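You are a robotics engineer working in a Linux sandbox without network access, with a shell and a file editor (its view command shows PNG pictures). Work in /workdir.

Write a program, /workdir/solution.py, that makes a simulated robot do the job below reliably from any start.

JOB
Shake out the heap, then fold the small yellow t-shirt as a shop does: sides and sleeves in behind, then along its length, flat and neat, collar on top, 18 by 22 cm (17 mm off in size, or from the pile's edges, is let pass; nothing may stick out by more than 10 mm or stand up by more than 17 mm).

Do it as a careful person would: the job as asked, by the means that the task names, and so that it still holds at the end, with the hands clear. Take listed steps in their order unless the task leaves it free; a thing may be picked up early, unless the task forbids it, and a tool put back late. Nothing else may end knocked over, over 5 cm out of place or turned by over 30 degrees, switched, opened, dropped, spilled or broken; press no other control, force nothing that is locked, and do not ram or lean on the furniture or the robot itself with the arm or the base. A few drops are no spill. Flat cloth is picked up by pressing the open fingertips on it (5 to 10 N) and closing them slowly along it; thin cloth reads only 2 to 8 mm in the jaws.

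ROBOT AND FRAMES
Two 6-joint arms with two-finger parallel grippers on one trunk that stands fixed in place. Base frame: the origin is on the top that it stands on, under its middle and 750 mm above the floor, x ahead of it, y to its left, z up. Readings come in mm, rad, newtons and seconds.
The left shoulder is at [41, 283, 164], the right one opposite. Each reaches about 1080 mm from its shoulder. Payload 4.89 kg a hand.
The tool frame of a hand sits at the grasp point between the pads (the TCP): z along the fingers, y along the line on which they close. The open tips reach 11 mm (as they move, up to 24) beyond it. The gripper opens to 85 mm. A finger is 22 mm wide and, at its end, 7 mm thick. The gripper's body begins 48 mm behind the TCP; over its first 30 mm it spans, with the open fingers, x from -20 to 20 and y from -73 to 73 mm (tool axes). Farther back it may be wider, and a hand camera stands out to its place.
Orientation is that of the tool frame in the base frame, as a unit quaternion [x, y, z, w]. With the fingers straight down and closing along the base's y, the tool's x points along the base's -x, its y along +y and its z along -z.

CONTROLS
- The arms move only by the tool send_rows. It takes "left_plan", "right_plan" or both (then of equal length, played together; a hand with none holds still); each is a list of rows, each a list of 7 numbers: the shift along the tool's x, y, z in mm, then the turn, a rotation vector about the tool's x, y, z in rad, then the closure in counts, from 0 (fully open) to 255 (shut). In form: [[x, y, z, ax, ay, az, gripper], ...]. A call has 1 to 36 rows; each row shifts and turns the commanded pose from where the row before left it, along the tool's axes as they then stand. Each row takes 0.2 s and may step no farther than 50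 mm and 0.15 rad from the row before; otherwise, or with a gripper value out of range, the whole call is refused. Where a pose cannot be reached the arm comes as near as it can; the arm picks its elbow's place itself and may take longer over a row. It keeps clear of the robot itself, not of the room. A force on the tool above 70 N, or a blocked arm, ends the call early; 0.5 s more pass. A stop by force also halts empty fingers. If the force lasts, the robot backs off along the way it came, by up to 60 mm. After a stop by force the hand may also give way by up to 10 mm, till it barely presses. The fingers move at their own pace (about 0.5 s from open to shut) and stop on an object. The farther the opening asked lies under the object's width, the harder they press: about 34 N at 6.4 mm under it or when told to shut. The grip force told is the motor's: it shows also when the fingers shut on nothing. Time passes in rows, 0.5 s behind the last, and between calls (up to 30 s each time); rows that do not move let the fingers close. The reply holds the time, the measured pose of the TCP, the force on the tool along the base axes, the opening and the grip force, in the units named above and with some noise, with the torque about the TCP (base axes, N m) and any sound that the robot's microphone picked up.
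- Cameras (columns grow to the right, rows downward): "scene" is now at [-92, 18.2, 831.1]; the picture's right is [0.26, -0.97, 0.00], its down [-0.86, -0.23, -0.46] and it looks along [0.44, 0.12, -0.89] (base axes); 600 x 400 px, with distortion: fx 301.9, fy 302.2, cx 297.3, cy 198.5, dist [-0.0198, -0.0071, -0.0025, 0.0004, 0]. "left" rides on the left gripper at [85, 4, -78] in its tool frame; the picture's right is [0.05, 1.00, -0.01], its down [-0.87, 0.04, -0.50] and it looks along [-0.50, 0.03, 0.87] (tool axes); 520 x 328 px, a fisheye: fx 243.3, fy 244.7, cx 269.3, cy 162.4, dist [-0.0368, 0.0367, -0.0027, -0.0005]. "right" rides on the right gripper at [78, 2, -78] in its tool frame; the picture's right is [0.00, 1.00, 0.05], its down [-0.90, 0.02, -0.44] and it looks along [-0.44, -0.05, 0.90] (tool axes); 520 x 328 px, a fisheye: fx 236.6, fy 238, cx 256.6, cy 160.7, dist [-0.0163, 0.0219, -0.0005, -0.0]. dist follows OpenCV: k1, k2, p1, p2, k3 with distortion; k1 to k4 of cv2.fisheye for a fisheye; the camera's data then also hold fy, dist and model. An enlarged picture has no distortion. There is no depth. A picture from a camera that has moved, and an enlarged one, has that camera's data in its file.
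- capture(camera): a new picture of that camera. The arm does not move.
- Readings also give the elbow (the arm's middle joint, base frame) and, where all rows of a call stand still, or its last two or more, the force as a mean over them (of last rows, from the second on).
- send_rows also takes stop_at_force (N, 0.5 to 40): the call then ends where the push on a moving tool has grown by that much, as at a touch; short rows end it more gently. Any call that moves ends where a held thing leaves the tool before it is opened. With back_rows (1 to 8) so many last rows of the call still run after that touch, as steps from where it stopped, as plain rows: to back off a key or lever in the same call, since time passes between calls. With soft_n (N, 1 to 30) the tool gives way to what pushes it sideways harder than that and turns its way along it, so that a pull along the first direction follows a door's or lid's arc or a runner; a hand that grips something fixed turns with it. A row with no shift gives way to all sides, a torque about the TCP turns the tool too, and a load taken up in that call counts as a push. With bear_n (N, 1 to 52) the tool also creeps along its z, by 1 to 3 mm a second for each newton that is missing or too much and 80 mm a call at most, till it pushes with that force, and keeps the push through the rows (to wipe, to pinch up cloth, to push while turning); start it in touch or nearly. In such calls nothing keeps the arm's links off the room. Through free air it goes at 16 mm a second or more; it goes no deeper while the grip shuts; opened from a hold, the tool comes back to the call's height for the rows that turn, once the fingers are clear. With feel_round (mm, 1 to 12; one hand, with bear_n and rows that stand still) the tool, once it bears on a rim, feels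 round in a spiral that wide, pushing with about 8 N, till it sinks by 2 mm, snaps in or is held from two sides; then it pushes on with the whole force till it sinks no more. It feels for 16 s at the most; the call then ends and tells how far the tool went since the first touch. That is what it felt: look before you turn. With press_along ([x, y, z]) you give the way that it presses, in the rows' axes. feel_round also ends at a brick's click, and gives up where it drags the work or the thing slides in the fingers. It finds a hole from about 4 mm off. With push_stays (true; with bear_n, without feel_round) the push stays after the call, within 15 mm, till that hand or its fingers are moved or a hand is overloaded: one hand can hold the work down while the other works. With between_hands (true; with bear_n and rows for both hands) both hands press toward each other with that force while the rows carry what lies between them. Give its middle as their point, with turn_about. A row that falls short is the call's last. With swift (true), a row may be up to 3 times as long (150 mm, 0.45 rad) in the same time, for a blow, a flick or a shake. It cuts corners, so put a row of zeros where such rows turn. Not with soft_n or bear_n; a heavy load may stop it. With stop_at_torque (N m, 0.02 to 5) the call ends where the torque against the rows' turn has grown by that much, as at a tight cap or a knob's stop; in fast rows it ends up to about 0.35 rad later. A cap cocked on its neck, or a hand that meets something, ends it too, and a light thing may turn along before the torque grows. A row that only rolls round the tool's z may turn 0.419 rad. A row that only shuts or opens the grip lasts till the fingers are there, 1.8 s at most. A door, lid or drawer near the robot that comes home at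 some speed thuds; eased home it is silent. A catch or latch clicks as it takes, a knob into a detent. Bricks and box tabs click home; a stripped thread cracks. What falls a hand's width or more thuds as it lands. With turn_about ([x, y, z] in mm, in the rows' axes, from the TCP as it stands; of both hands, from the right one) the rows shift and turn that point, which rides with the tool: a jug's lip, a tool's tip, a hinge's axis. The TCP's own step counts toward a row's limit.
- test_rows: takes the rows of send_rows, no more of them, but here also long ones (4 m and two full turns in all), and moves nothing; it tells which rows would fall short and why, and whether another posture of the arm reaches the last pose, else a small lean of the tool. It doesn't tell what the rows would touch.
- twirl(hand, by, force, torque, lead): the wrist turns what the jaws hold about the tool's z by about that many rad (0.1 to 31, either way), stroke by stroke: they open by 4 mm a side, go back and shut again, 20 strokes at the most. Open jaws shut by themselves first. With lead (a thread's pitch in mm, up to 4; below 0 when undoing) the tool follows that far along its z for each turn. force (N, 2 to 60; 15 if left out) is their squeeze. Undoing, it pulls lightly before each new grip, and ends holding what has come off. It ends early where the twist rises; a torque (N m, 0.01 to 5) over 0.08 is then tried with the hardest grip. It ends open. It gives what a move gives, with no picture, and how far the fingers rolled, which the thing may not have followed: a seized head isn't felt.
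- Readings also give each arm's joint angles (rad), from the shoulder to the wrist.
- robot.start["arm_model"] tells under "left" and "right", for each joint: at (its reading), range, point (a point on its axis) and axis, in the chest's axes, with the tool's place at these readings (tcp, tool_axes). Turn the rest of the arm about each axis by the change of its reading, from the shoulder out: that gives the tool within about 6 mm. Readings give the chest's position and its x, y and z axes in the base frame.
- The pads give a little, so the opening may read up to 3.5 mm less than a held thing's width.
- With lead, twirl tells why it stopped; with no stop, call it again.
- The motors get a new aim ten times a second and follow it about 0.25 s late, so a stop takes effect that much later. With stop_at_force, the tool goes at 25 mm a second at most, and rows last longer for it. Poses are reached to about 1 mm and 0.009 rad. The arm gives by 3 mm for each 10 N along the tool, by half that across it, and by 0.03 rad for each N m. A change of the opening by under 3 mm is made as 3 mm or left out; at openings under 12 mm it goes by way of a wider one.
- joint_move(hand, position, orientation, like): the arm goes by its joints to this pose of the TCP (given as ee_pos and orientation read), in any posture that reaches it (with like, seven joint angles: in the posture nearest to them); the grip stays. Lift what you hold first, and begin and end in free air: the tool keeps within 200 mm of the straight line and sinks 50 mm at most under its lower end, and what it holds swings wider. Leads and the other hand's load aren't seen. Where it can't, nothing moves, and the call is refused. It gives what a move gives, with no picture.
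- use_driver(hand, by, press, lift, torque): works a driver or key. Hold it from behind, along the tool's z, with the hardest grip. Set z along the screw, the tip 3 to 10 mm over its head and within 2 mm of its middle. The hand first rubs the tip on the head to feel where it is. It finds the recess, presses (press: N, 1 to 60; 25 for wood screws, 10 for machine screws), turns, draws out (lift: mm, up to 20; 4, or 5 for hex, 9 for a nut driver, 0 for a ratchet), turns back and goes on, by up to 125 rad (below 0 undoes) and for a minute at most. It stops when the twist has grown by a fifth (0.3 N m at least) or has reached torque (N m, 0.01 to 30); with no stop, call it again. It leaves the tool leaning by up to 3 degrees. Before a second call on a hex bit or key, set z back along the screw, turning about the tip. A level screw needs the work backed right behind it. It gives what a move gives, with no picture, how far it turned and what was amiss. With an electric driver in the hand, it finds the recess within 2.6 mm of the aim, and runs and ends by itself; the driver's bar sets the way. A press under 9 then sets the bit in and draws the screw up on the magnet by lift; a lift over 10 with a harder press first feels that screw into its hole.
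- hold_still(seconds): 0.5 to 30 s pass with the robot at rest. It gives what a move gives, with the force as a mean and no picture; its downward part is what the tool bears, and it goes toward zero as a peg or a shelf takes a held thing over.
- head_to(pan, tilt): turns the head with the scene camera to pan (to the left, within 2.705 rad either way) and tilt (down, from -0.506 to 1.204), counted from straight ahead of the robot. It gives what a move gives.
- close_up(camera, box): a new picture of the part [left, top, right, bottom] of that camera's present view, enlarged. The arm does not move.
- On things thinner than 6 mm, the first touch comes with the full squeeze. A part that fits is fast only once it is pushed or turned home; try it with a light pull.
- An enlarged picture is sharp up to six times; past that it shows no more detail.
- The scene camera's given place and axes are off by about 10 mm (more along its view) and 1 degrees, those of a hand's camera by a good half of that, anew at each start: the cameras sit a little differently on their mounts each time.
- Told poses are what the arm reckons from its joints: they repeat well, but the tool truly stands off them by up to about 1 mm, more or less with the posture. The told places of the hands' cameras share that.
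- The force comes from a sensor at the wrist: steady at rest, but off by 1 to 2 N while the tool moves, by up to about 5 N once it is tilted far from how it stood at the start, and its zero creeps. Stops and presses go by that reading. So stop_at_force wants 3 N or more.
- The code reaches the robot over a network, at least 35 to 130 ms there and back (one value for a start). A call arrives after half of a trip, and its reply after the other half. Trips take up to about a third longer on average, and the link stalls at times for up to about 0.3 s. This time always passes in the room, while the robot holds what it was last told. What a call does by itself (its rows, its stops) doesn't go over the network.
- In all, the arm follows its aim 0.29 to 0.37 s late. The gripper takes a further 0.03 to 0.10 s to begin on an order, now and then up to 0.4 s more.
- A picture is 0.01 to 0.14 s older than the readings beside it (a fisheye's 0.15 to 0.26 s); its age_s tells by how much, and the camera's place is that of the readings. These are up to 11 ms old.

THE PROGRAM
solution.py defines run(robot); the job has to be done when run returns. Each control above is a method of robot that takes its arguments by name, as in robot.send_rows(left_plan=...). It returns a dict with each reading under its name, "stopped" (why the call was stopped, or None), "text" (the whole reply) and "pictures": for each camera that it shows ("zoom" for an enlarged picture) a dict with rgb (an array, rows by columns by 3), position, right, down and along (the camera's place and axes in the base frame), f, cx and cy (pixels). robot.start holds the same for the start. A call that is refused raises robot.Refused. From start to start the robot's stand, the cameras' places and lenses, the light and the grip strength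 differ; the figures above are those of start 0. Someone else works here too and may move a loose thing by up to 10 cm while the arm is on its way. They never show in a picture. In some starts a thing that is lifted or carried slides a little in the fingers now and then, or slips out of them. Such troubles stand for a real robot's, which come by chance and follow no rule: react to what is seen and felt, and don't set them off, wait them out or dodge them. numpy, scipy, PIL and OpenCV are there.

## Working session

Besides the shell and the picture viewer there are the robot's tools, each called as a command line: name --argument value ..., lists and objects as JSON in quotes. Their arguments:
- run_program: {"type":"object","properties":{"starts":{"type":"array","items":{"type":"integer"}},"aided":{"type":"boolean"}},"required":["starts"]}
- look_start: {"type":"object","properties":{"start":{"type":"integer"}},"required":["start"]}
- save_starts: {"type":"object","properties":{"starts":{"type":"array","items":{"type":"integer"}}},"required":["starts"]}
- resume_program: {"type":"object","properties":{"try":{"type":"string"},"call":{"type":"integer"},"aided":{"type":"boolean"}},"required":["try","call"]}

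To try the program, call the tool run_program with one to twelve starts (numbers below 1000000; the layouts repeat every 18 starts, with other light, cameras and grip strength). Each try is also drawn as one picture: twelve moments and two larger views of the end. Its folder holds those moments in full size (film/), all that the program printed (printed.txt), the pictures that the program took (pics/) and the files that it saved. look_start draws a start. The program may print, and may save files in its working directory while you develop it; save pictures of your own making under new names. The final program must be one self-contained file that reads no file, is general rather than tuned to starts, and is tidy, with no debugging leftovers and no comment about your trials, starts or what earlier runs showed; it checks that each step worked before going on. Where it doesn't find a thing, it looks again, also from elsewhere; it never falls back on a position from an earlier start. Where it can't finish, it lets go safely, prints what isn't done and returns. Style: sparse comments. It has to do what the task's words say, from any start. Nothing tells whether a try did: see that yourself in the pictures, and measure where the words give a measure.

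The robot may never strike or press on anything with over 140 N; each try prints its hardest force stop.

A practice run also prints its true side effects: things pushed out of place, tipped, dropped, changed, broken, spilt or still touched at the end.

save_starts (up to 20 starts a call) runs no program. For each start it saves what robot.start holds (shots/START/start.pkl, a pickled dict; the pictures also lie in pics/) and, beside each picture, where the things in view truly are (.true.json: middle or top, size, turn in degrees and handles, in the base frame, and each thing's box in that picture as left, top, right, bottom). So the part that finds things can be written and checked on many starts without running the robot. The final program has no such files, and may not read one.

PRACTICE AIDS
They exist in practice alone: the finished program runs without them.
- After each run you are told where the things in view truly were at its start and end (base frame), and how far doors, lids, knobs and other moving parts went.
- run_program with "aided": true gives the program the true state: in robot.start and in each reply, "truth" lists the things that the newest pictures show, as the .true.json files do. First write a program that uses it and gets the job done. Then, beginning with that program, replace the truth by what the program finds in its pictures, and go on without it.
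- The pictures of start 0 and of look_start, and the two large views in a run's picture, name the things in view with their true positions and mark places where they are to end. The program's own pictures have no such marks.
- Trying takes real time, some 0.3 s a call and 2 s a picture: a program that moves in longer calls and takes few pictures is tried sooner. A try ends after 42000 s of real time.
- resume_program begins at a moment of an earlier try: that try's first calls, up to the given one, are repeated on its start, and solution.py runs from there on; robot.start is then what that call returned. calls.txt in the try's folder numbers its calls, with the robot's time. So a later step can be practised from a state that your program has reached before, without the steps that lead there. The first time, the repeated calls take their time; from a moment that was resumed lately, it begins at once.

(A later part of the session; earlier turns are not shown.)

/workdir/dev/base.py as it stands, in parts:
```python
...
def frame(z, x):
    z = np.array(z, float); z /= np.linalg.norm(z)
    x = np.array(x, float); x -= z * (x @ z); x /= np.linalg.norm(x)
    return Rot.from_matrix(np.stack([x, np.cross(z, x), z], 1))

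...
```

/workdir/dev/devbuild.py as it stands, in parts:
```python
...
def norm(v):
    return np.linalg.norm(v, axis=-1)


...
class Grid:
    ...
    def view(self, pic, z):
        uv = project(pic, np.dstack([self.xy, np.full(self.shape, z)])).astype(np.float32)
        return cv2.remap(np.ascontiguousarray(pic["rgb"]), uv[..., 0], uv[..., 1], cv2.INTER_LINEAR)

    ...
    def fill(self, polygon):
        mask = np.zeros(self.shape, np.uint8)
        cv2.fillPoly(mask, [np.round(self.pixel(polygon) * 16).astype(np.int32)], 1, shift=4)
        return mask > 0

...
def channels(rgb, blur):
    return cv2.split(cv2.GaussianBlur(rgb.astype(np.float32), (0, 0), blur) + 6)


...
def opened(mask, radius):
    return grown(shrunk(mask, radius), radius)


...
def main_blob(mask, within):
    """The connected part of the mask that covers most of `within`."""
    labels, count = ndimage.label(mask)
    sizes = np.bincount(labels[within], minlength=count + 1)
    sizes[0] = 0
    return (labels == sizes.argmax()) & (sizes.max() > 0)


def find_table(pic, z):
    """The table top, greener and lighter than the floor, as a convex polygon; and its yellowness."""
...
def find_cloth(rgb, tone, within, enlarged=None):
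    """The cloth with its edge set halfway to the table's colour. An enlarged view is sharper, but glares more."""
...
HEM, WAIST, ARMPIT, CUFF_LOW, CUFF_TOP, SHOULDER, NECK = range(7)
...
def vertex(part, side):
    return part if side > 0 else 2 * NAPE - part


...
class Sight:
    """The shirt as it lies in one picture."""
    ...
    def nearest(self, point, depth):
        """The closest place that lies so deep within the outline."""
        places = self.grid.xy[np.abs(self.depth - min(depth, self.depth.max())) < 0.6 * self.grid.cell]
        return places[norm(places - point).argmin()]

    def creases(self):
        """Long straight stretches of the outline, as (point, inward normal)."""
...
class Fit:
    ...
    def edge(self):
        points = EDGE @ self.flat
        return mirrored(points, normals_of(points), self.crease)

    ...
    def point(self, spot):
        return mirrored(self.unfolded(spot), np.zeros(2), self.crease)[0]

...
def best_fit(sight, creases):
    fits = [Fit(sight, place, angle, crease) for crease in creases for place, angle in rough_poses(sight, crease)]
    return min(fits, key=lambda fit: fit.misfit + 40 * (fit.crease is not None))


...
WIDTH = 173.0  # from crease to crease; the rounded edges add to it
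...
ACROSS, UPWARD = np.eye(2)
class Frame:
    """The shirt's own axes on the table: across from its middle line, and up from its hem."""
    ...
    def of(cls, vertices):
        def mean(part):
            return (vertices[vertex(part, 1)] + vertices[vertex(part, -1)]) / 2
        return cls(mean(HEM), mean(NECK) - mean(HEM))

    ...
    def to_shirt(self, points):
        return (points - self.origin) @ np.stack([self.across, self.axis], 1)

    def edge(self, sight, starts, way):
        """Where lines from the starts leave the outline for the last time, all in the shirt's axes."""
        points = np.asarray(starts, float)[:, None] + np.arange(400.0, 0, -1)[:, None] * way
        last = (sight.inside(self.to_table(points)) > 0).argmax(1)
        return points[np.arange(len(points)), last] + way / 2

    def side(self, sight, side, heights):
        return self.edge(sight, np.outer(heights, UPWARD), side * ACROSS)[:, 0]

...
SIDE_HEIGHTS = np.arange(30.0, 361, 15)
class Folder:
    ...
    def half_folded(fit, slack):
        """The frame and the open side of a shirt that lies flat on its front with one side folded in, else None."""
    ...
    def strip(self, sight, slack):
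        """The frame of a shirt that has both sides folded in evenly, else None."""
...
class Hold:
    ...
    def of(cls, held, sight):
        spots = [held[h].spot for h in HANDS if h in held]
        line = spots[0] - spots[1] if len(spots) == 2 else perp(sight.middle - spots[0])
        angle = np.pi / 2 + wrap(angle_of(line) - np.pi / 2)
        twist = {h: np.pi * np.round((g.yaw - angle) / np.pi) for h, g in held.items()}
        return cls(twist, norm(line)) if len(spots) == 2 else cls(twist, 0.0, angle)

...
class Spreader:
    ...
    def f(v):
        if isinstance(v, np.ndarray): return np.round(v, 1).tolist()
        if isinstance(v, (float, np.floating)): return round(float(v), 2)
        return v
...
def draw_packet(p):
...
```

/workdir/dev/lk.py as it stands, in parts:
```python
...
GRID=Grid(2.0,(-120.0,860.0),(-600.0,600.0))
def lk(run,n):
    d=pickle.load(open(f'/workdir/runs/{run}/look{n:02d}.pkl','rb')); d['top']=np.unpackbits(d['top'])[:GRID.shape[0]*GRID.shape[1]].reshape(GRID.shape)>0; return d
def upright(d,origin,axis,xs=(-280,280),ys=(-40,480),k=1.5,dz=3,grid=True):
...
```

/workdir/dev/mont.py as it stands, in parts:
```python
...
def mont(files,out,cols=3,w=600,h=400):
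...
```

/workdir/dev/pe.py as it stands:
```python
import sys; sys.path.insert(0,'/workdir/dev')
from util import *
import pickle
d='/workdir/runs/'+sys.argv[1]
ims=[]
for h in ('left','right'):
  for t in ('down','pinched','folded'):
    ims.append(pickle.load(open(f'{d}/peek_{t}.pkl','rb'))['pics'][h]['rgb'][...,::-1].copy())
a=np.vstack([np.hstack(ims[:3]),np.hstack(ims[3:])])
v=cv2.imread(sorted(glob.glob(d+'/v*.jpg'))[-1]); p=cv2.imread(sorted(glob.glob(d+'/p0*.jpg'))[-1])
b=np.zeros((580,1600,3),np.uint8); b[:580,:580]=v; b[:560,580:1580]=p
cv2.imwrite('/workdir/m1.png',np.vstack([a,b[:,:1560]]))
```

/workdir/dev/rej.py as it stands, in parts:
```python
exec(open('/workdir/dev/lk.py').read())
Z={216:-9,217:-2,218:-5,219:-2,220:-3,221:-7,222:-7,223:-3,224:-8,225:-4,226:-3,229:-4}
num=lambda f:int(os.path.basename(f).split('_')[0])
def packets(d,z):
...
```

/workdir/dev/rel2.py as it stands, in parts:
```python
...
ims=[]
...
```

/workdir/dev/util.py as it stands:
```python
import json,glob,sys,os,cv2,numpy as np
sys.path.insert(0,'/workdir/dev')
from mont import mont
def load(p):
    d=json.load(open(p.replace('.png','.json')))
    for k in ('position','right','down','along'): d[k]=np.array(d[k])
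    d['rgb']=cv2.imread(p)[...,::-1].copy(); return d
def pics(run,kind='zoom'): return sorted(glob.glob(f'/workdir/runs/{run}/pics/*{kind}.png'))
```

```bash
cd /workdir && cat > dev/t33.py <<'E'
exec(open('/workdir/dev/rej.py').read().split("if __name__")[0])
ST={217:[-0.02184, -0.01197, -0.004, -7.55143, 11.69506, 2.82489],218:[0.00293, -0.00058, -0.00222, 10.73056, -4.68149, -12.18325],220:[-0.01441, -0.00911, 0.00849, -4.64191, -8.1972, -8.32147],225:[-0.0033, -0.01445, -0.00144, 7.67892, 4.49854, 1.10414],226:[-0.01092, -0.01447, 0.00768, 0.3413, -2.64281, -6.38833]}
def corr(pic,c):
    t=Rot.from_rotvec(c[:3]); return {**pic,**{k:t.apply(pic[k]) for k in('right','down','along')},'position':pic['position']+c[3:]}
out=[]
for d in sorted(glob.glob('/workdir/runs/024_start*')):
    n=int(d.split('start')[-1]); z=Z[n]; c=np.array(ST.get(n,[0]*6),float)
    poly,tone=find_table(corr(load(d+'/pics/003_scene.png'),c),z); top=GRID.fill(poly)
    for fs,g,p in packets(d,z):
        looks=[(a,b) for a,b in zip(fs[:g[0]],fs[1:g[0]]) if a.endswith('scene.png') and b.endswith('zoom.png') and num(b)==num(a)+1]
        def S(i,dz):
            a,b=looks[i]; rgb=GRID.view(corr(load(b),c),z+dz); return Sight(GRID,rgb,find_cloth(GRID.view(corr(load(a),c),z+dz),tone,top,rgb)),corr(load(b),c)
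        i=-1; r={}
        while S(i,5)[0].cover<0.42: i-=1
        r['strip']=S(i,5)
        while S(i,4)[0].cover<0.66: i-=1
        r['half']=S(i,4)
        while S(i,3)[0].print is None: i-=1
        r['flat']=S(i,3)
        out.append(dict(n=n,num=num(fs[g[0]]),z=z,packet=p,**r)); print(n,out[-1]['num'],[round(r[k][0].cover,2) for k in r],flush=True)
pickle.dump(out,open('/workdir/dev/chain24.pkl','wb'))
E
time python dev/t33.py
cat > dev/t34.py <<'E'
exec(open('/workdir/dev/lk.py').read())
log=lambda *a:None
out=pickle.load(open('/workdir/dev/chain24.pkl','rb')); ims=[]
F=Folder.__new__(Folder)
for r in out:
    p=r['packet']; s=r['flat'][0]; fit=best_fit(s,[None]+s.creases()); f0=Frame.of(fit.flat)
    L=[norm(s.nearest(fit.point(np.array((k*85,18.))),18)-s.nearest(fit.point(np.array((k*85,389.))),13.5)) for k in (1,-1)]
    s=r['half'][0]; fit1=best_fit(s,[None]+s.creases()); f1,side=Folder.half_folded(fit1,3)
    cr=-side*f1.side(s,-side,SIDE_HEIGHTS)-WIDTH/2; sag=np.polyfit((SIDE_HEIGHTS-195)/190,cr,2)[0]
    body=(side*f1.side(s,side,SIDE_HEIGHTS[SIDE_HEIGHTS<200])).mean()
    collar=side*f1.to_shirt(fit1.flat[[vertex(NECK,1),vertex(NECK,-1)]])[:,0].mean()
    F.axis=f1.axis; s=r['strip'][0]; f2=F.strip(s,3)
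    top=f2.to_shirt(s.ring)[:,1].max(); prof=f2.edge(s,[(x,250) for x in range(-80,81,4)],UPWARD)[:,1]; nape=prof[12:29].min()
    hem=f2.edge(s,[(x,100) for x in range(-75,76,15)],-UPWARD)[:,1]
    rr,g,_=channels(p.sight.rgb,0.7); red,inner=np.log(rr/g),p.sight.depth>3
    patch=main_blob(opened(inner&(red>np.percentile(red[inner],(50,99.6)).mean()),1),inner)
    pts=Frame(p.head,p.frame.axis).to_shirt(p.sight.grid.xy[patch])-p.RED_TIP; t=pts[:,1].max(); lat=pts[pts[:,1]>t-6,0].mean()
    print(r['n'],r['num'],'L %d %d'%tuple(L),'side %+d sag %4.1f body %d collar %+3d | top %d nape %d hem %d %d sl %+.1f| short %3d lat %+3d (toward open) %dx%d j%d'%(side,sag,body,collar,top,nape,hem.min(),hem.max(),np.polyfit(np.linspace(-1,1,11),hem,1)[0],-t,-side*lat,*p.size,p.jut))
    row=[upright(dict(pic=r[k][1],z=r['z']),f.origin,f.axis,xs=xs,k=0.75,grid=False) for k,f,xs in (('flat',f0,(-260,260)),('half',f1,(-110,260) if side>0 else (-260,110)),('strip',f2,(-110,110)))]
    row.append(cv2.resize(draw_packet(p)[0][:,:500],(348,390)))
    im=np.hstack(row); cv2.putText(im,'%d:%d'%(r['n'],r['num']),(4,30),0,1,(0,0,255),2); ims.append(im)
for k in range(0,26,10): mont(ims[k:k+10],'/workdir/m%d.png'%(k//10+1),2,980,324)
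E
python dev/t34.py
```

```text
216 133 [np.float64(0.52), np.float64(0.77), np.float64(0.84)]
217 145 [np.float64(0.55), np.float64(0.8), np.float64(0.95)]
217 312 [np.float64(0.56), np.float64(0.8), np.float64(0.81)]
217 429 [np.float64(0.54), np.float64(0.8), np.float64(0.86)]
217 545 [np.float64(0.54), np.float64(0.82), np.float64(0.94)]
218 104 [np.float64(0.55), np.float64(0.8), np.float64(0.86)]
218 281 [np.float64(0.54), np.float64(0.83), np.float64(1.09)]
219 119 [np.float64(0.55), np.float64(0.83), np.float64(0.91)]
220 104 [np.float64(0.54), np.float64(0.83), np.float64(0.9)]
220 240 [np.float64(0.55), np.float64(0.79), np.float64(0.93)]
220 372 [np.float64(0.54), np.float64(0.84), np.float64(0.99)]
220 480 [np.float64(0.54), np.float64(0.78), np.float64(1.05)]
220 610 [np.float64(0.54), np.float64(0.8), np.float64(0.96)]
221 126 [np.float64(0.53), np.float64(0.87), np.float64(0.93)]
222 183 [np.float64(0.55), np.float64(0.85), np.float64(1.09)]
223 193 [np.float64(0.5), np.float64(0.77), np.float64(0.93)]
224 130 [np.float64(0.55), np.float64(0.82), np.float64(0.94)]
225 119 [np.float64(0.54), np.float64(0.76), np.float64(0.79)]
225 275 [np.float64(0.54), np.float64(0.79), np.float64(1.03)]
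225 429 [np.float64(0.54), np.float64(0.78), np.float64(1.04)]
225 689 [np.float64(0.53), np.float64(0.8), np.float64(1.06)]
225 795 [np.float64(0.55), np.float64(0.81), np.float64(0.73)]
226 127 [np.float64(0.55), np.float64(0.82), np.float64(0.86)]
226 267 [np.float64(0.56), np.float64(0.79), np.float64(0.8)]
226 436 [np.float64(0.53), np.float64(0.82), np.float64(1.0)]
229 119 [np.float64(0.53), np.float64(0.81), np.float64(0.97)]
216 133 L 367 359 side -1 sag  7.2 body 149 collar  -6 | top 428 nape 417 hem -6 2 sl +1.1| short   8 lat  -8 (toward open) 175x215 j3
217 145 L 379 386 side -1 sag  4.2 body 153 collar  -9 | top 437 nape 423 hem -9 2 sl -2.5| short  13 lat -10 (toward open) 187x217 j5
217 312 L 380 373 side -1 sag  9.5 body 153 collar -12 | top 444 nape 431 hem -1 3 sl -2.1| short  27 lat -18 (toward open) 186x220 j6
217 429 L 379 372 side -1 sag  4.1 body 156 collar -14 | top 442 nape 428 hem -6 8 sl -2.2| short  12 lat -12 (toward open) 183x216 j6
217 545 L 370 367 side -1 sag  6.7 body 157 collar  -3 | top 435 nape 420 hem -7 3 sl -2.4| short   9 lat  -7 (toward open) 181x214 j2
218 104 L 355 379 side -1 sag  4.8 body 155 collar  +6 | top 432 nape 420 hem -7 3 sl +2.7| short  12 lat  -4 (toward open) 187x218 j9
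218 281 L 376 387 side +1 sag  2.9 body 160 collar  +2 | top 438 nape 426 hem -5 2 sl -0.7| short   7 lat  -3 (toward open) 176x214 j7
219 119 L 382 386 side -1 sag 10.0 body 160 collar  -6 | top 441 nape 424 hem -3 0 sl -1.4| short   5 lat  -3 (toward open) 178x213 j3
220 104 L 367 376 side +1 sag  5.2 body 161 collar  +3 | top 435 nape 423 hem 0 3 sl -1.0| short   0 lat  +0 (toward open) 178x213 j10
220 240 L 366 375 side -1 sag -0.8 body 149 collar  -8 | top 433 nape 420 hem -1 4 sl +2.5| short   8 lat  -7 (toward open) 186x216 j15
220 372 L 368 364 side +1 sag  2.6 body 163 collar  +8 | top 437 nape 424 hem 0 2 sl -1.0| short  -1 lat  +4 (toward open) 174x213 j7
220 480 L 367 382 side -1 sag -1.0 body 147 collar  -4 | top 418 nape 406 hem -4 3 sl +3.9| short  21 lat  -4 (toward open) 184x222 j12
220 610 L 378 378 side +1 sag  5.2 body 151 collar  -2 | top 434 nape 422 hem -1 2 sl -1.2| short   0 lat  +0 (toward open) 175x210 j3
221 126 L 386 384 side +1 sag  3.6 body 172 collar  +6 | top 441 nape 426 hem -2 2 sl +0.6| short   9 lat +10 (toward open) 171x217 j5
222 183 L 380 387 side +1 sag  5.8 body 163 collar  -4 | top 444 nape 430 hem -2 1 sl -0.8| short   6 lat  -4 (toward open) 174x214 j4
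223 193 L 372 373 side -1 sag  5.0 body 150 collar  +2 | top 425 nape 413 hem -3 3 sl -0.0| short   2 lat  -1 (toward open) 169x209 j3
224 130 L 378 385 side -1 sag  0.7 body 151 collar  -3 | top 440 nape 426 hem -3 0 sl +1.0| short   1 lat  -6 (toward open) 174x207 j4
225 119 L 354 360 side +1 sag -7.9 body 150 collar  -2 | top 432 nape 409 hem -7 1 sl -4.5| short  13 lat -31 (toward open) 189x219 j7
225 275 L 376 373 side +1 sag  0.8 body 151 collar  +7 | top 422 nape 410 hem -7 1 sl -3.7| short  16 lat -21 (toward open) 195x219 j2
225 429 L 375 371 side +1 sag  9.3 body 152 collar  +0 | top 423 nape 407 hem -8 2 sl -3.7| short  37 lat -18 (toward open) 185x228 j5
225 689 L 384 381 side +1 sag  7.1 body 152 collar  +5 | top 430 nape 412 hem -11 3 sl -7.5| short  20 lat  -7 (toward open) 188x220 j6
225 795 L 362 342 side +1 sag  2.9 body 168 collar -18 | top 437 nape 423 hem -8 4 sl +6.3| short  14 lat  +0 (toward open) 177x216 j5
226 127 L 387 368 side +1 sag  9.5 body 157 collar  +3 | top 440 nape 425 hem -10 3 sl -4.9| short  24 lat  -6 (toward open) 188x223 j5
226 267 L 361 366 side +1 sag  7.1 body 150 collar  +2 | top 426 nape 414 hem -16 4 sl -10.0| short   9 lat -12 (toward open) 192x217 j7
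226 436 L 385 377 side +1 sag  5.9 body 159 collar  +7 | top 429 nape 415 hem -12 5 sl -8.7| short   8 lat  +0 (toward open) 178x217 j6
229 119 L 378 380 side -1 sag  2.8 body 150 collar +13 | top 436 nape 423 hem -2 3 sl +2.5| short   8 lat  +3 (toward open) 175x219 j2
real	1m10.543s
user	1m18.556s
sys	0m2.129s
```

View /workdir/m1.png

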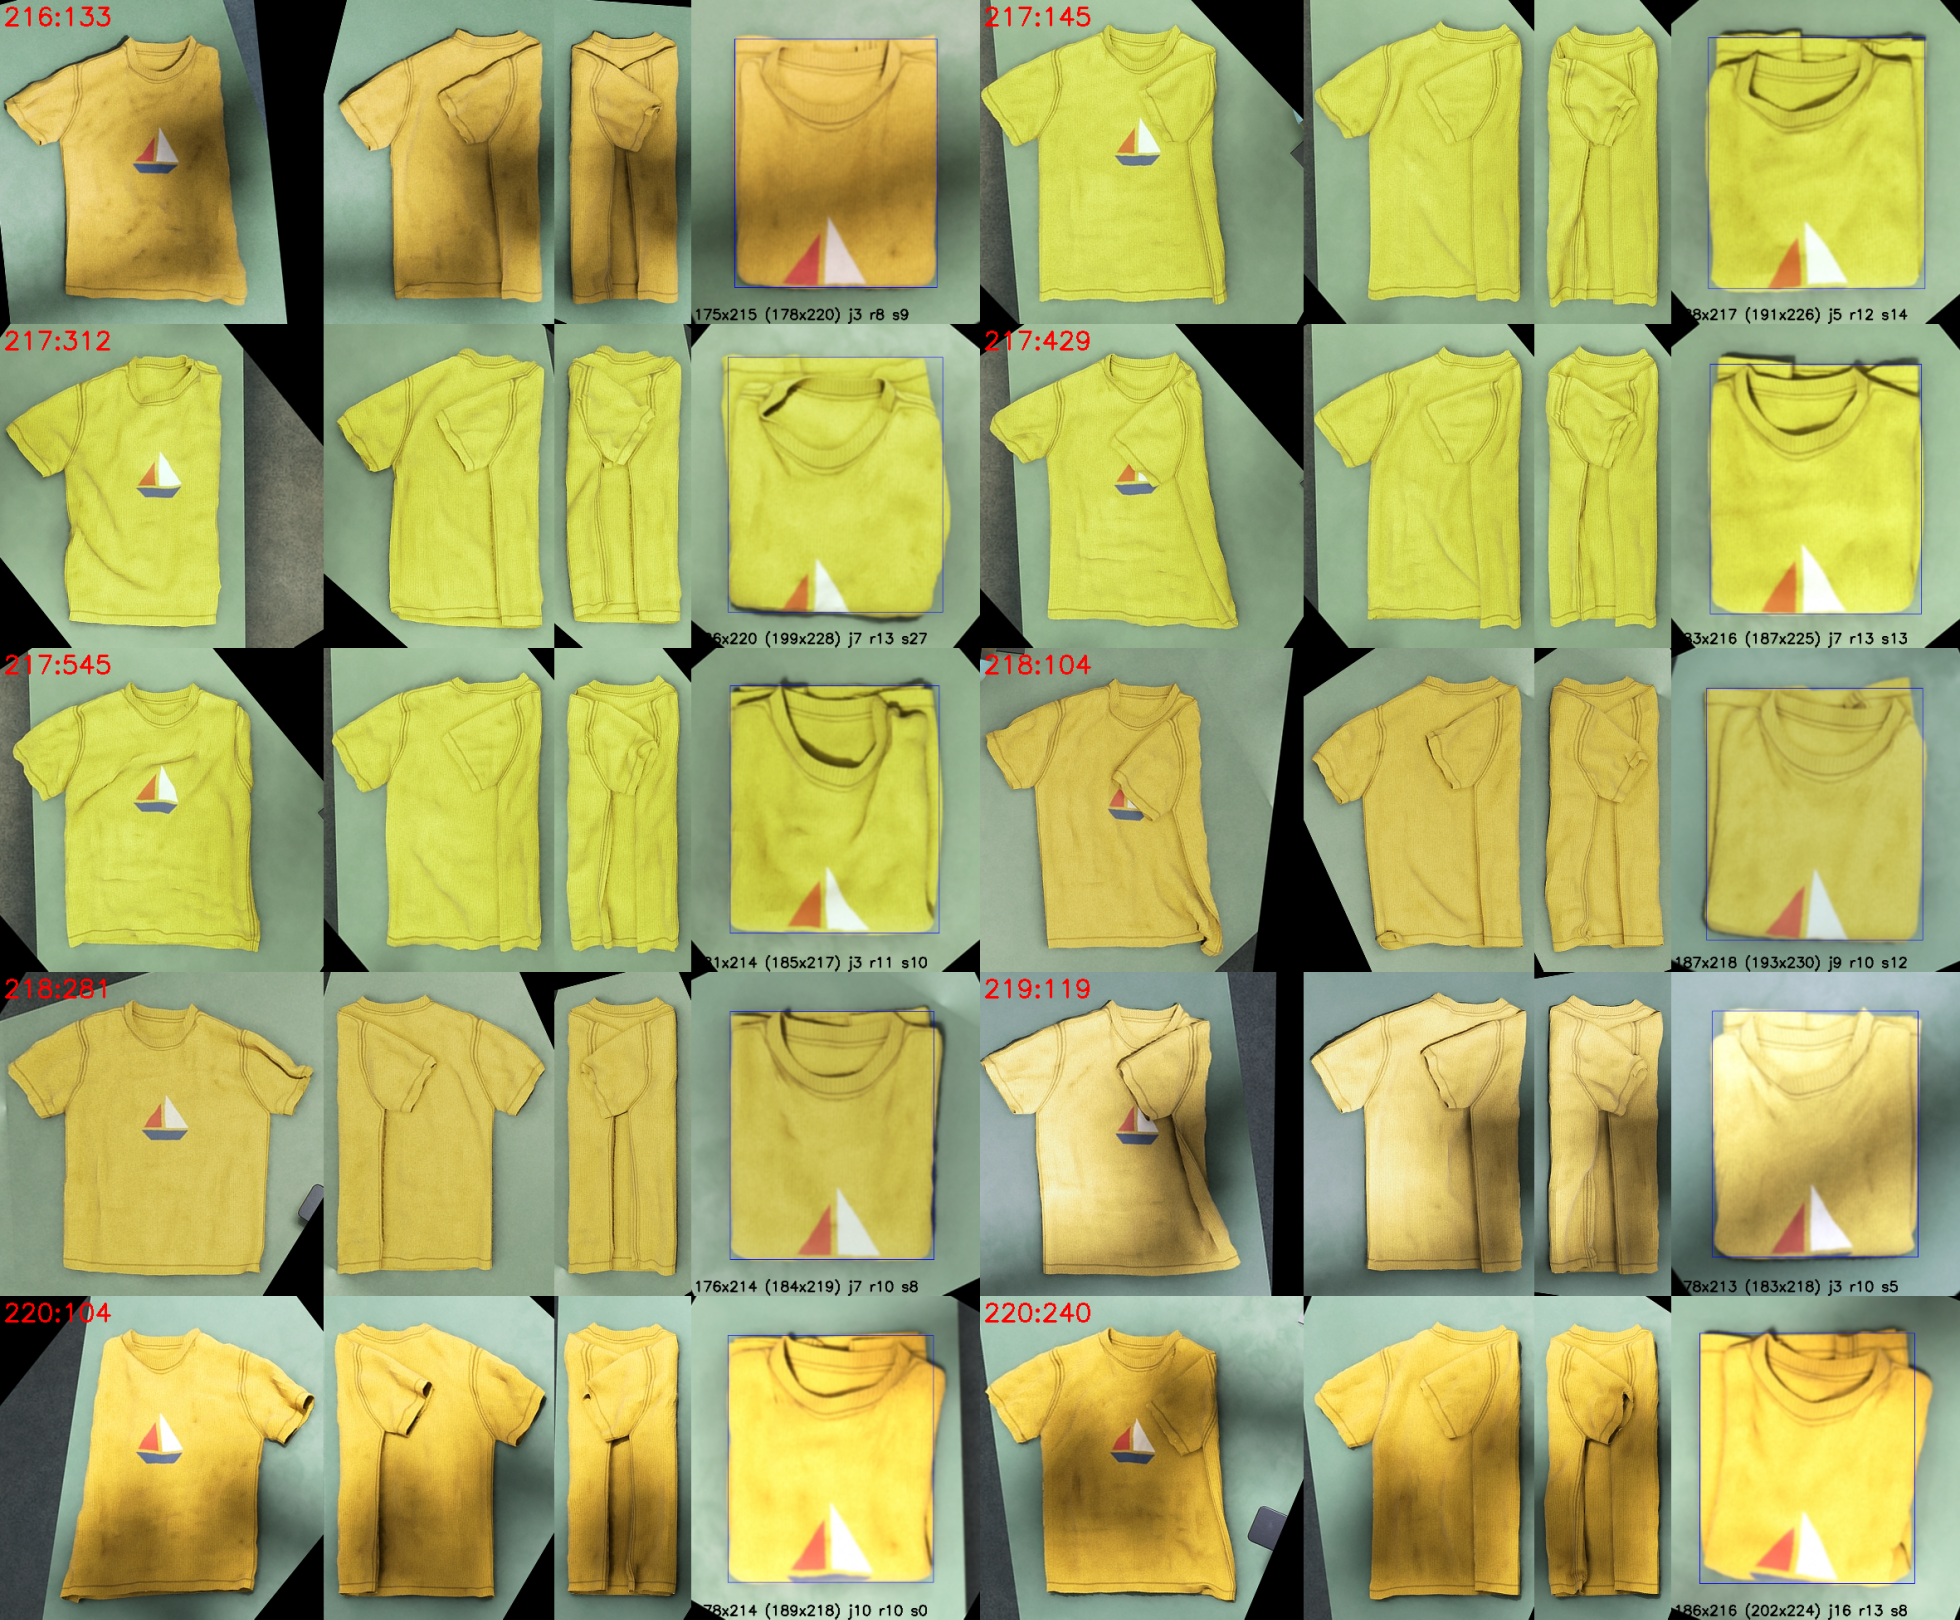

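View /workdir/m2.png

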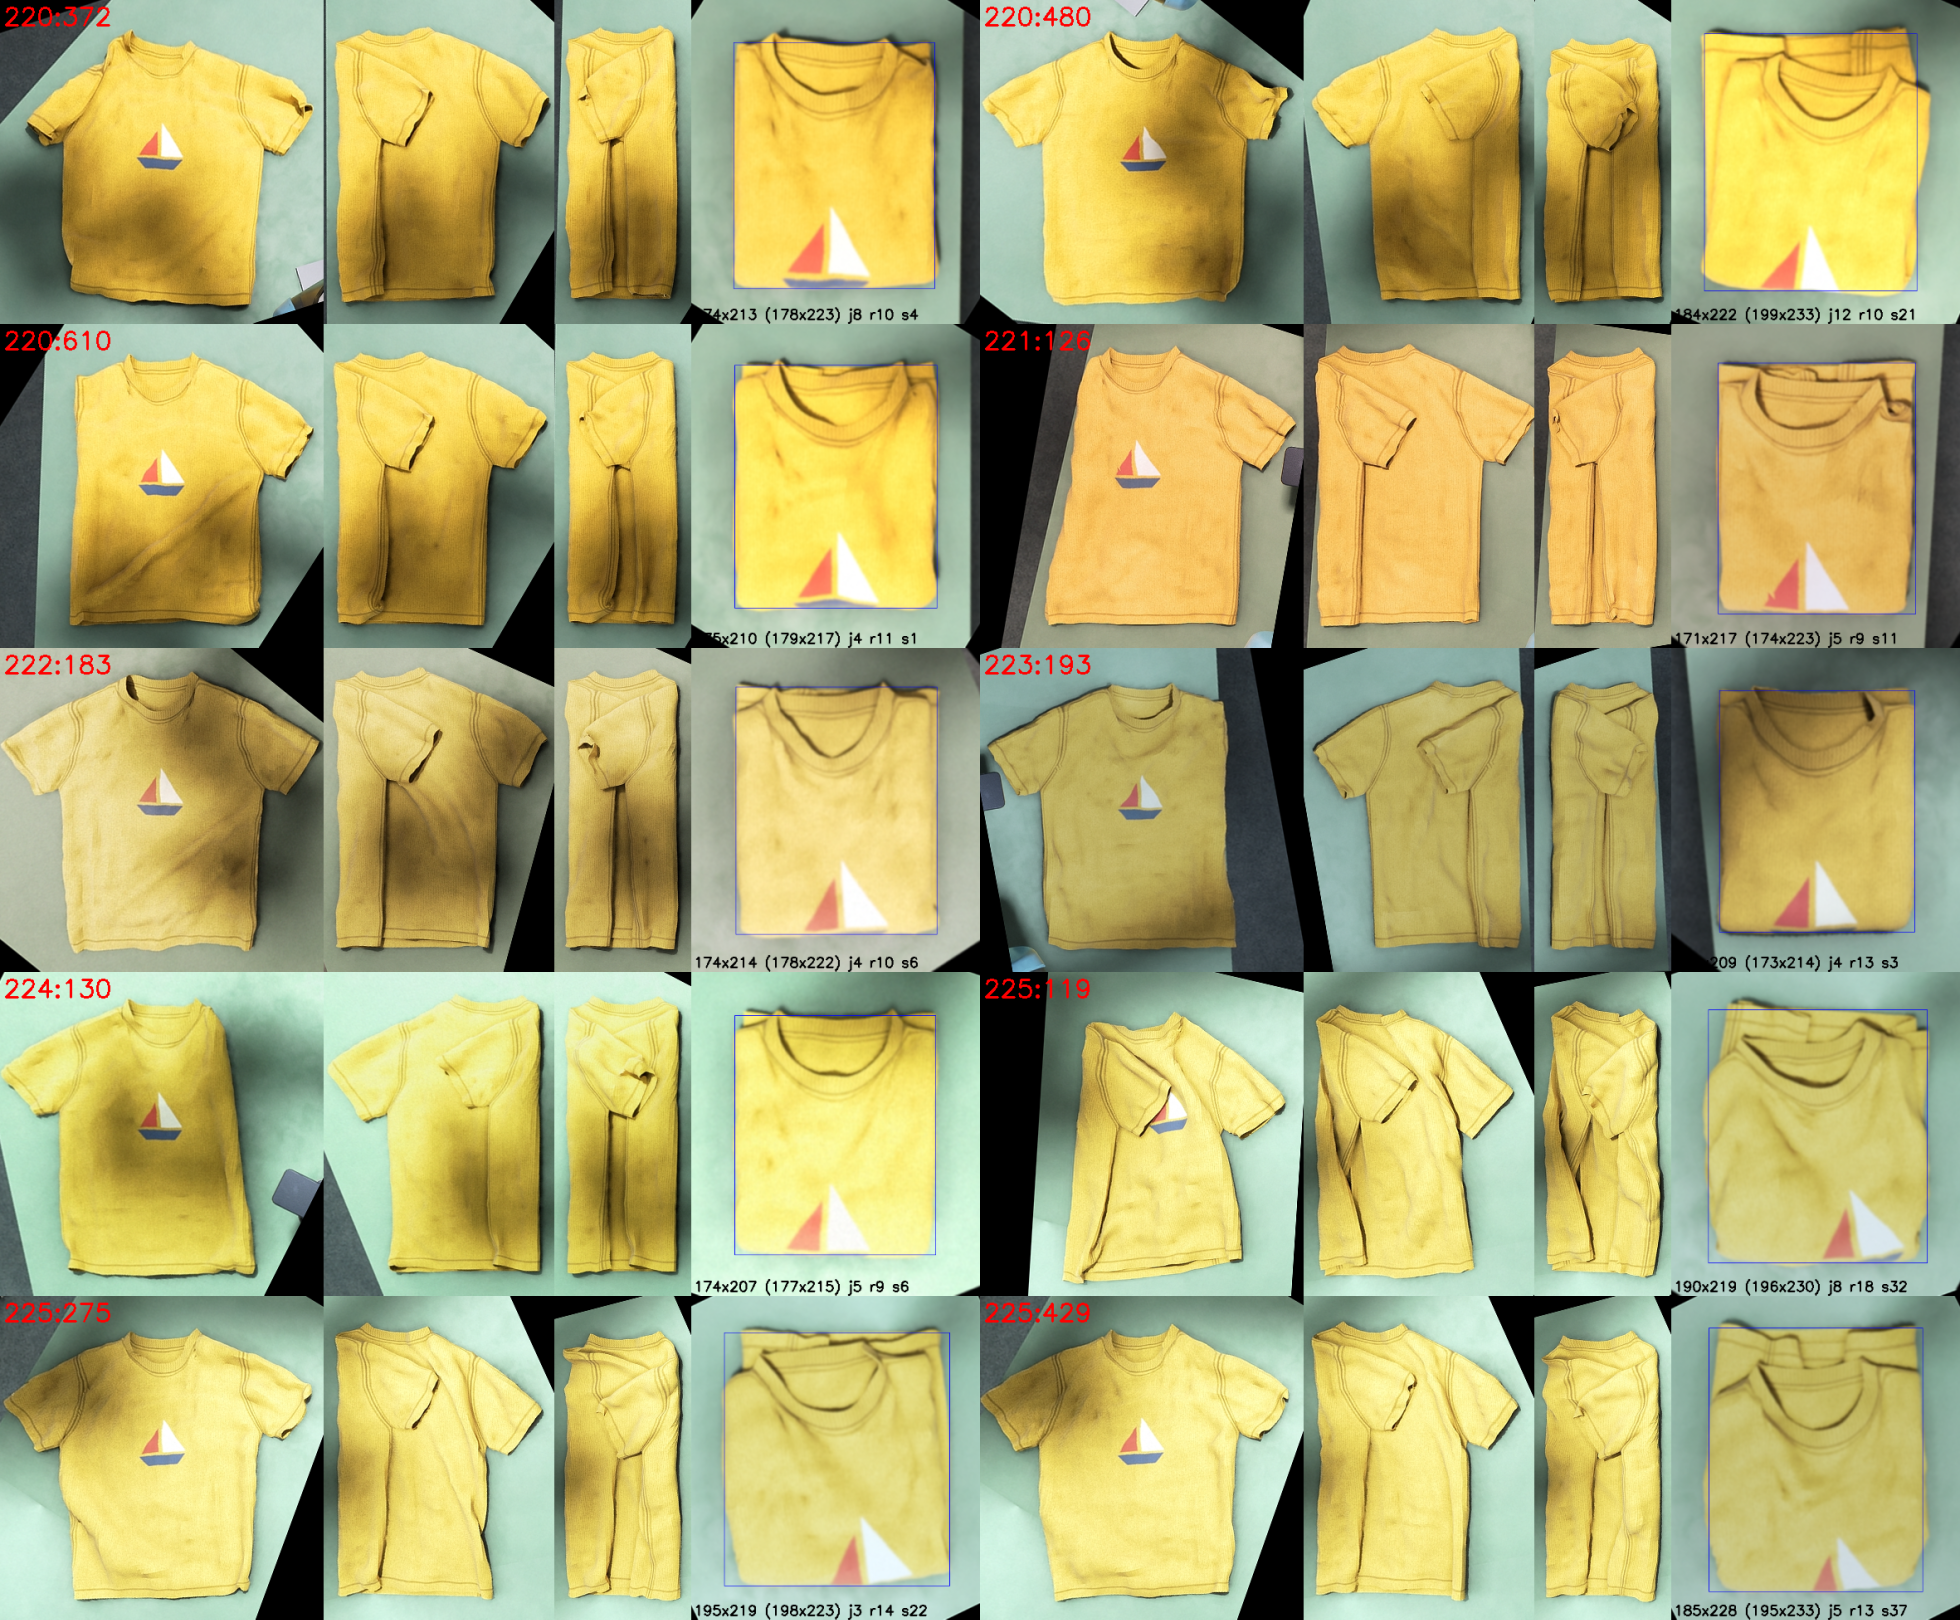

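View /workdir/m3.png

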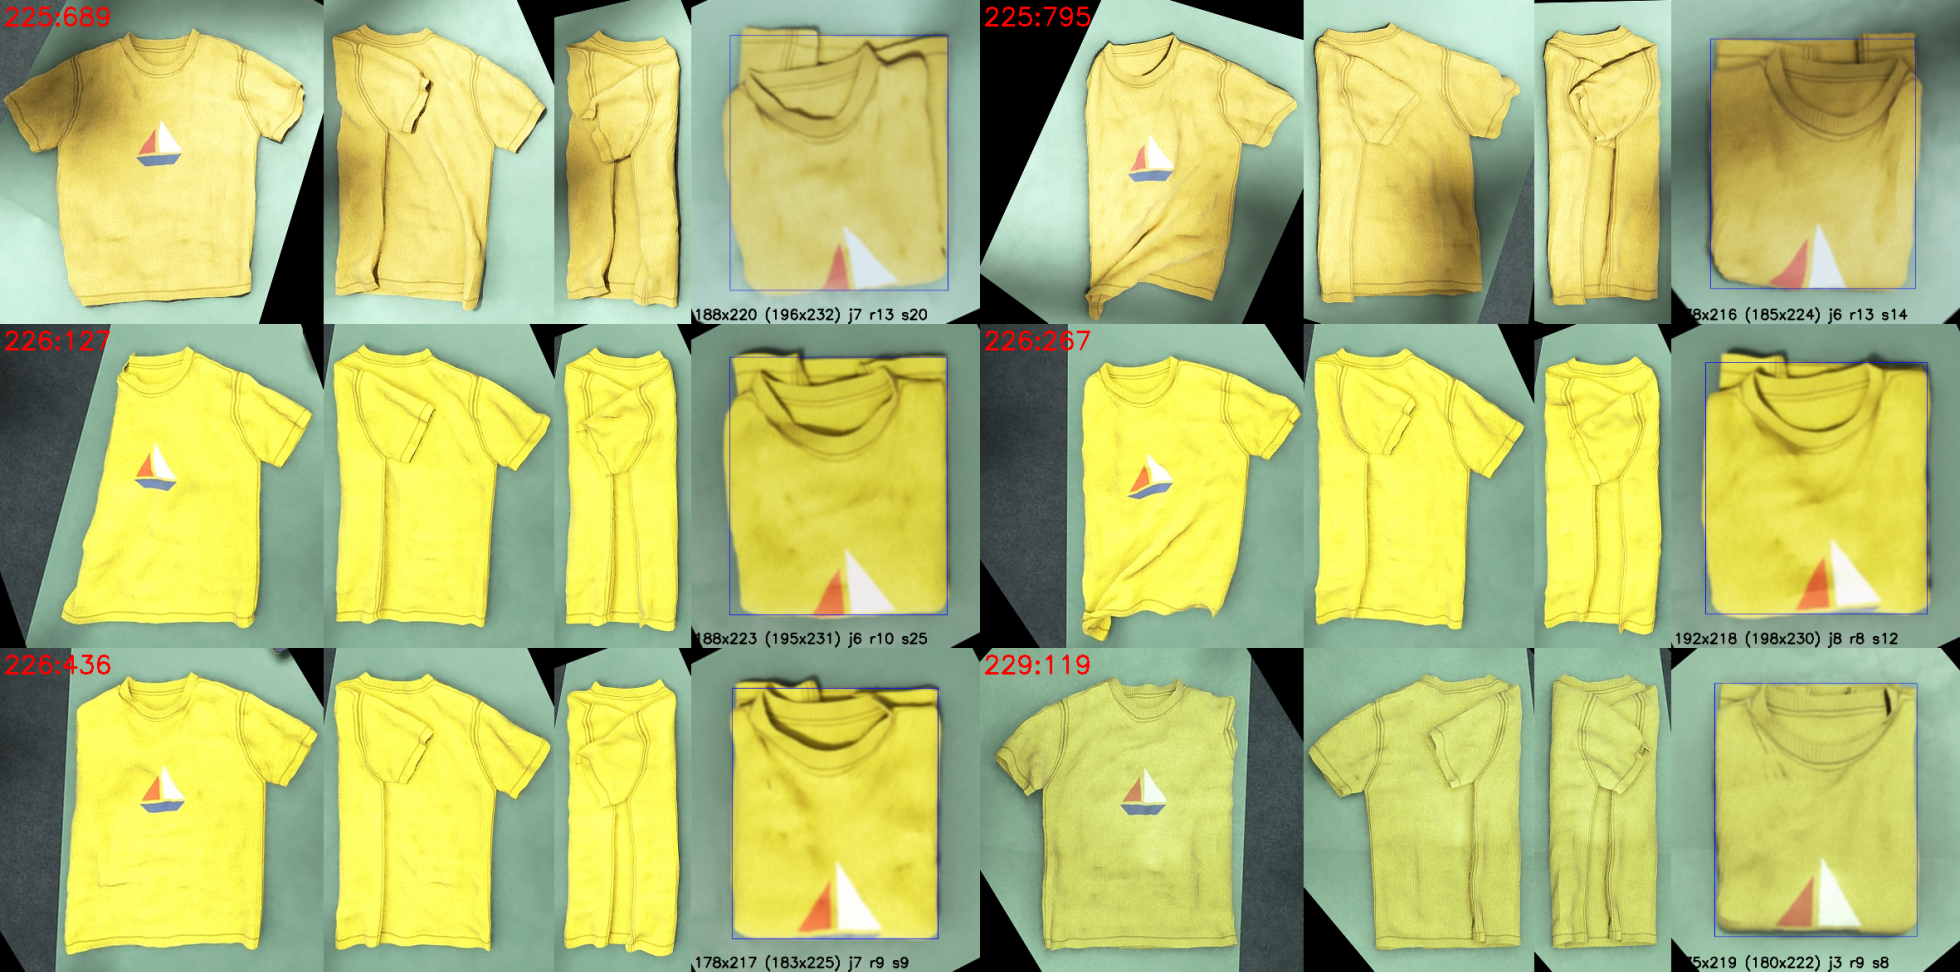

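resume_program --try "024_start226" --call 90 --aided true

```text
start 226: the program ran to its end; ended at 191 s after 27 calls; force stops 0; side effects: none; picture: runs/027_start226/film.png
truly, at the start (base frame, mm): small yellow t-shirt middle [280.0, 56.0, 22.0], its own corners (two of the hem, then the upper outer ends) [[238.0, 84.0, -2.0], [215.0, 54.0, -2.0], [261.0, -51.0, -2.0], [187.0, 127.0, -2.0]], the middle of its top edge [313.0, 16.0, -2.0], 21% lying open
truly, at the end (base frame, mm): small yellow t-shirt middle [445.0, 251.0, 11.0], its own corners (two of the hem, then the upper outer ends) [[469.0, 372.0, 18.0], [517.0, 338.0, 12.0], [406.0, 303.0, 20.0], [423.0, 209.0, 1.0]], the middle of its top edge [481.0, 339.0, 12.0], 27% lying open
the folded shirt measures 186 by 220 mm, its top layer is 21 mm off, and cloth sticks out by 8 mm and stands up by 13 mm at most
```

resume_program --try "024_start218" --call 71 --aided true

```text
start 218: the program ran to its end; ended at 153 s after 27 calls; force stops 0; side effects: none; picture: runs/028_start218/film.png
truly, at the start (base frame, mm): small yellow t-shirt middle [384.0, 10.0, 27.0], its own corners (two of the hem, then the upper outer ends) [[448.0, -37.0, -4.0], [387.0, 2.0, -4.0], [410.0, 117.0, -4.0], [376.0, -84.0, -4.0]], the middle of its top edge [335.0, 81.0, 0.0], 21% lying open
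truly, at the end (base frame, mm): small yellow t-shirt middle [371.0, -86.0, 8.0], its own corners (two of the hem, then the upper outer ends) [[353.0, -205.0, 3.0], [298.0, -176.0, 9.0], [408.0, -70.0, 3.0], [309.0, -82.0, 13.0]], the middle of its top edge [321.0, -164.0, 17.0], 27% lying open
the folded shirt measures 184 by 219 mm, its top layer is 16 mm off, and cloth sticks out by 9 mm and stands up by 19 mm at most
```

```bash
cd /workdir; cut -c1-250 runs/027_start226/log.txt runs/028_start218/log.txt; python dev/pe.py 028_start218; cp m1.png m2.png; python dev/pe.py 027_start226; python -c "
import cv2,numpy as np
cv2.imwrite('m1.png',cv2.resize(np.hstack([cv2.imread('m1.png'),cv2.imread('m2.png')]),None,fx=.63,fy=.63,interpolation=cv2.INTER_AREA))"
```

```text
[165.9| 924] variant {'snap': 0, 'side': 0, 'redo': 0, 'k': 0}
[165.9| 926] truth [[471,379,18],[518,350,12],[305,70,7],[427,45,21]] [327,-21,-2] 0.51 top 28.0 [412.0, 159.0, 4.0] 
[165.9| 926] strip [86, 88, 88, 88, 88, 88, 88, 88, 88, 88, 88, 88, 87, 86, 86, 86, 86, 86, 86, 86, 86, 86, 86] [-90, -90, -91, -90, -90, -88, -88, -88, -86, -84, -83, -84, -83, -86, -86, -86, -86, -86, -86, -86, -88, -88, -90] [-1, -1, -4, -1, 1, 0,
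[165.9| 926] frame [502.5, 367.2] [-39.9, -91.7]
[165.9| 926] top 440.92 [[68.0, 426.5], [-68.0, 426.5]] nape [[331.7, -24.7]]
[165.9| 927] ACT 1 fold 0.2 [0.2, 0.0] [281.0, 29.0] [405.6, -25.3] [420.8, 350.0] [545.5, 295.6]
[170.5| 934] down l [270.1, 13.2, 26.0] F[-0.3, -0.6, 0.1] w36.7 r [397.9, -42.8, 23.1] F[0.1, -1.0, 1.0] w37.2 
[173.1| 964] pinched l [278.0, 27.6, 25.2] F[-1.0, -3.3, 8.1] w2.4 r [404.2, -27.4, 24.4] F[-0.5, -2.8, 8.2] w3.2 
[177.2|1015] folded l [416.3, 352.6, 34.3] F[0.7, -1.2, 3.2] w2.4 r [545.9, 296.7, 31.4] F[-0.1, -0.8, 5.3] w3.2 
[182.3|1060] truth [[469,372,18],[517,338,12],[406,303,20],[423,209,1]] [481,339,12] 0.27 top 36.0 [445.0, 251.0, 11.0] 
[190.6|1070] PACKET 186x220 (192x232) j8 r13 s21
[128.5| 683] variant {'snap': 0, 'side': 0, 'redo': 0, 'k': 0}
[128.5| 686] truth [[349,-207,3],[298,-175,10],[498,57,14],[419,134,7]] [495,186,-3] 0.5 top 27.0 [418.0, 3.0, 2.0] 
[128.5| 686] strip [93, 92, 91, 89, 88, 87, 88, 90, 89, 88, 88, 88, 88, 88, 88, 89, 86, 85, 86, 86, 85, 86, 87] [-85, -86, -88, -92, -93, -93, -91, -91, -92, -92, -90, -88, -86, -85, -86, -85, -86, -86, -86, -86, -87, -86, -85] [-7, -4, 0, 3, 3, 3, 0
[128.5| 686] frame [320.3, -197.0] [44.2, 89.7]
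[128.5| 686] top 432.59 [[68.0, 420.5], [-68.0, 425.5]] nape [[506.7, 181.0]]
[128.5| 686] ACT 1 fold 0.4 [0.2, 0.2] [554.9, 124.9] [435.1, 189.6] [401.6, -185.7] [277.5, -130.0]
[133.5| 693] down l [438.1, 207.9, 23.9] F[0.1, 0.7, 0.8] w35.9 r [567.8, 139.2, 24.0] F[0.2, 1.0, 0.1] w36.7 
[136.3| 722] pinched l [431.5, 192.2, 22.8] F[0.7, 2.2, 5.4] w1.9 r [560.0, 126.1, 22.5] F[0.6, 2.6, 6.8] w6.5 
[140.7| 775] folded l [268.8, -134.6, 32.5] F[0.9, 1.3, 0.8] w1.9 r [401.6, -195.8, 32.9] F[0.2, 0.1, 0.9] w2.7 
[144.5| 803] truth [[353,-205,3],[298,-176,9],[408,-70,3],[309,-82,13]] [321,-164,17] 0.27 top 43.0 [371.0, -86.0, 8.0] 
[152.8| 813] PACKET 184x219 (189x232) j9 r19 s16
```

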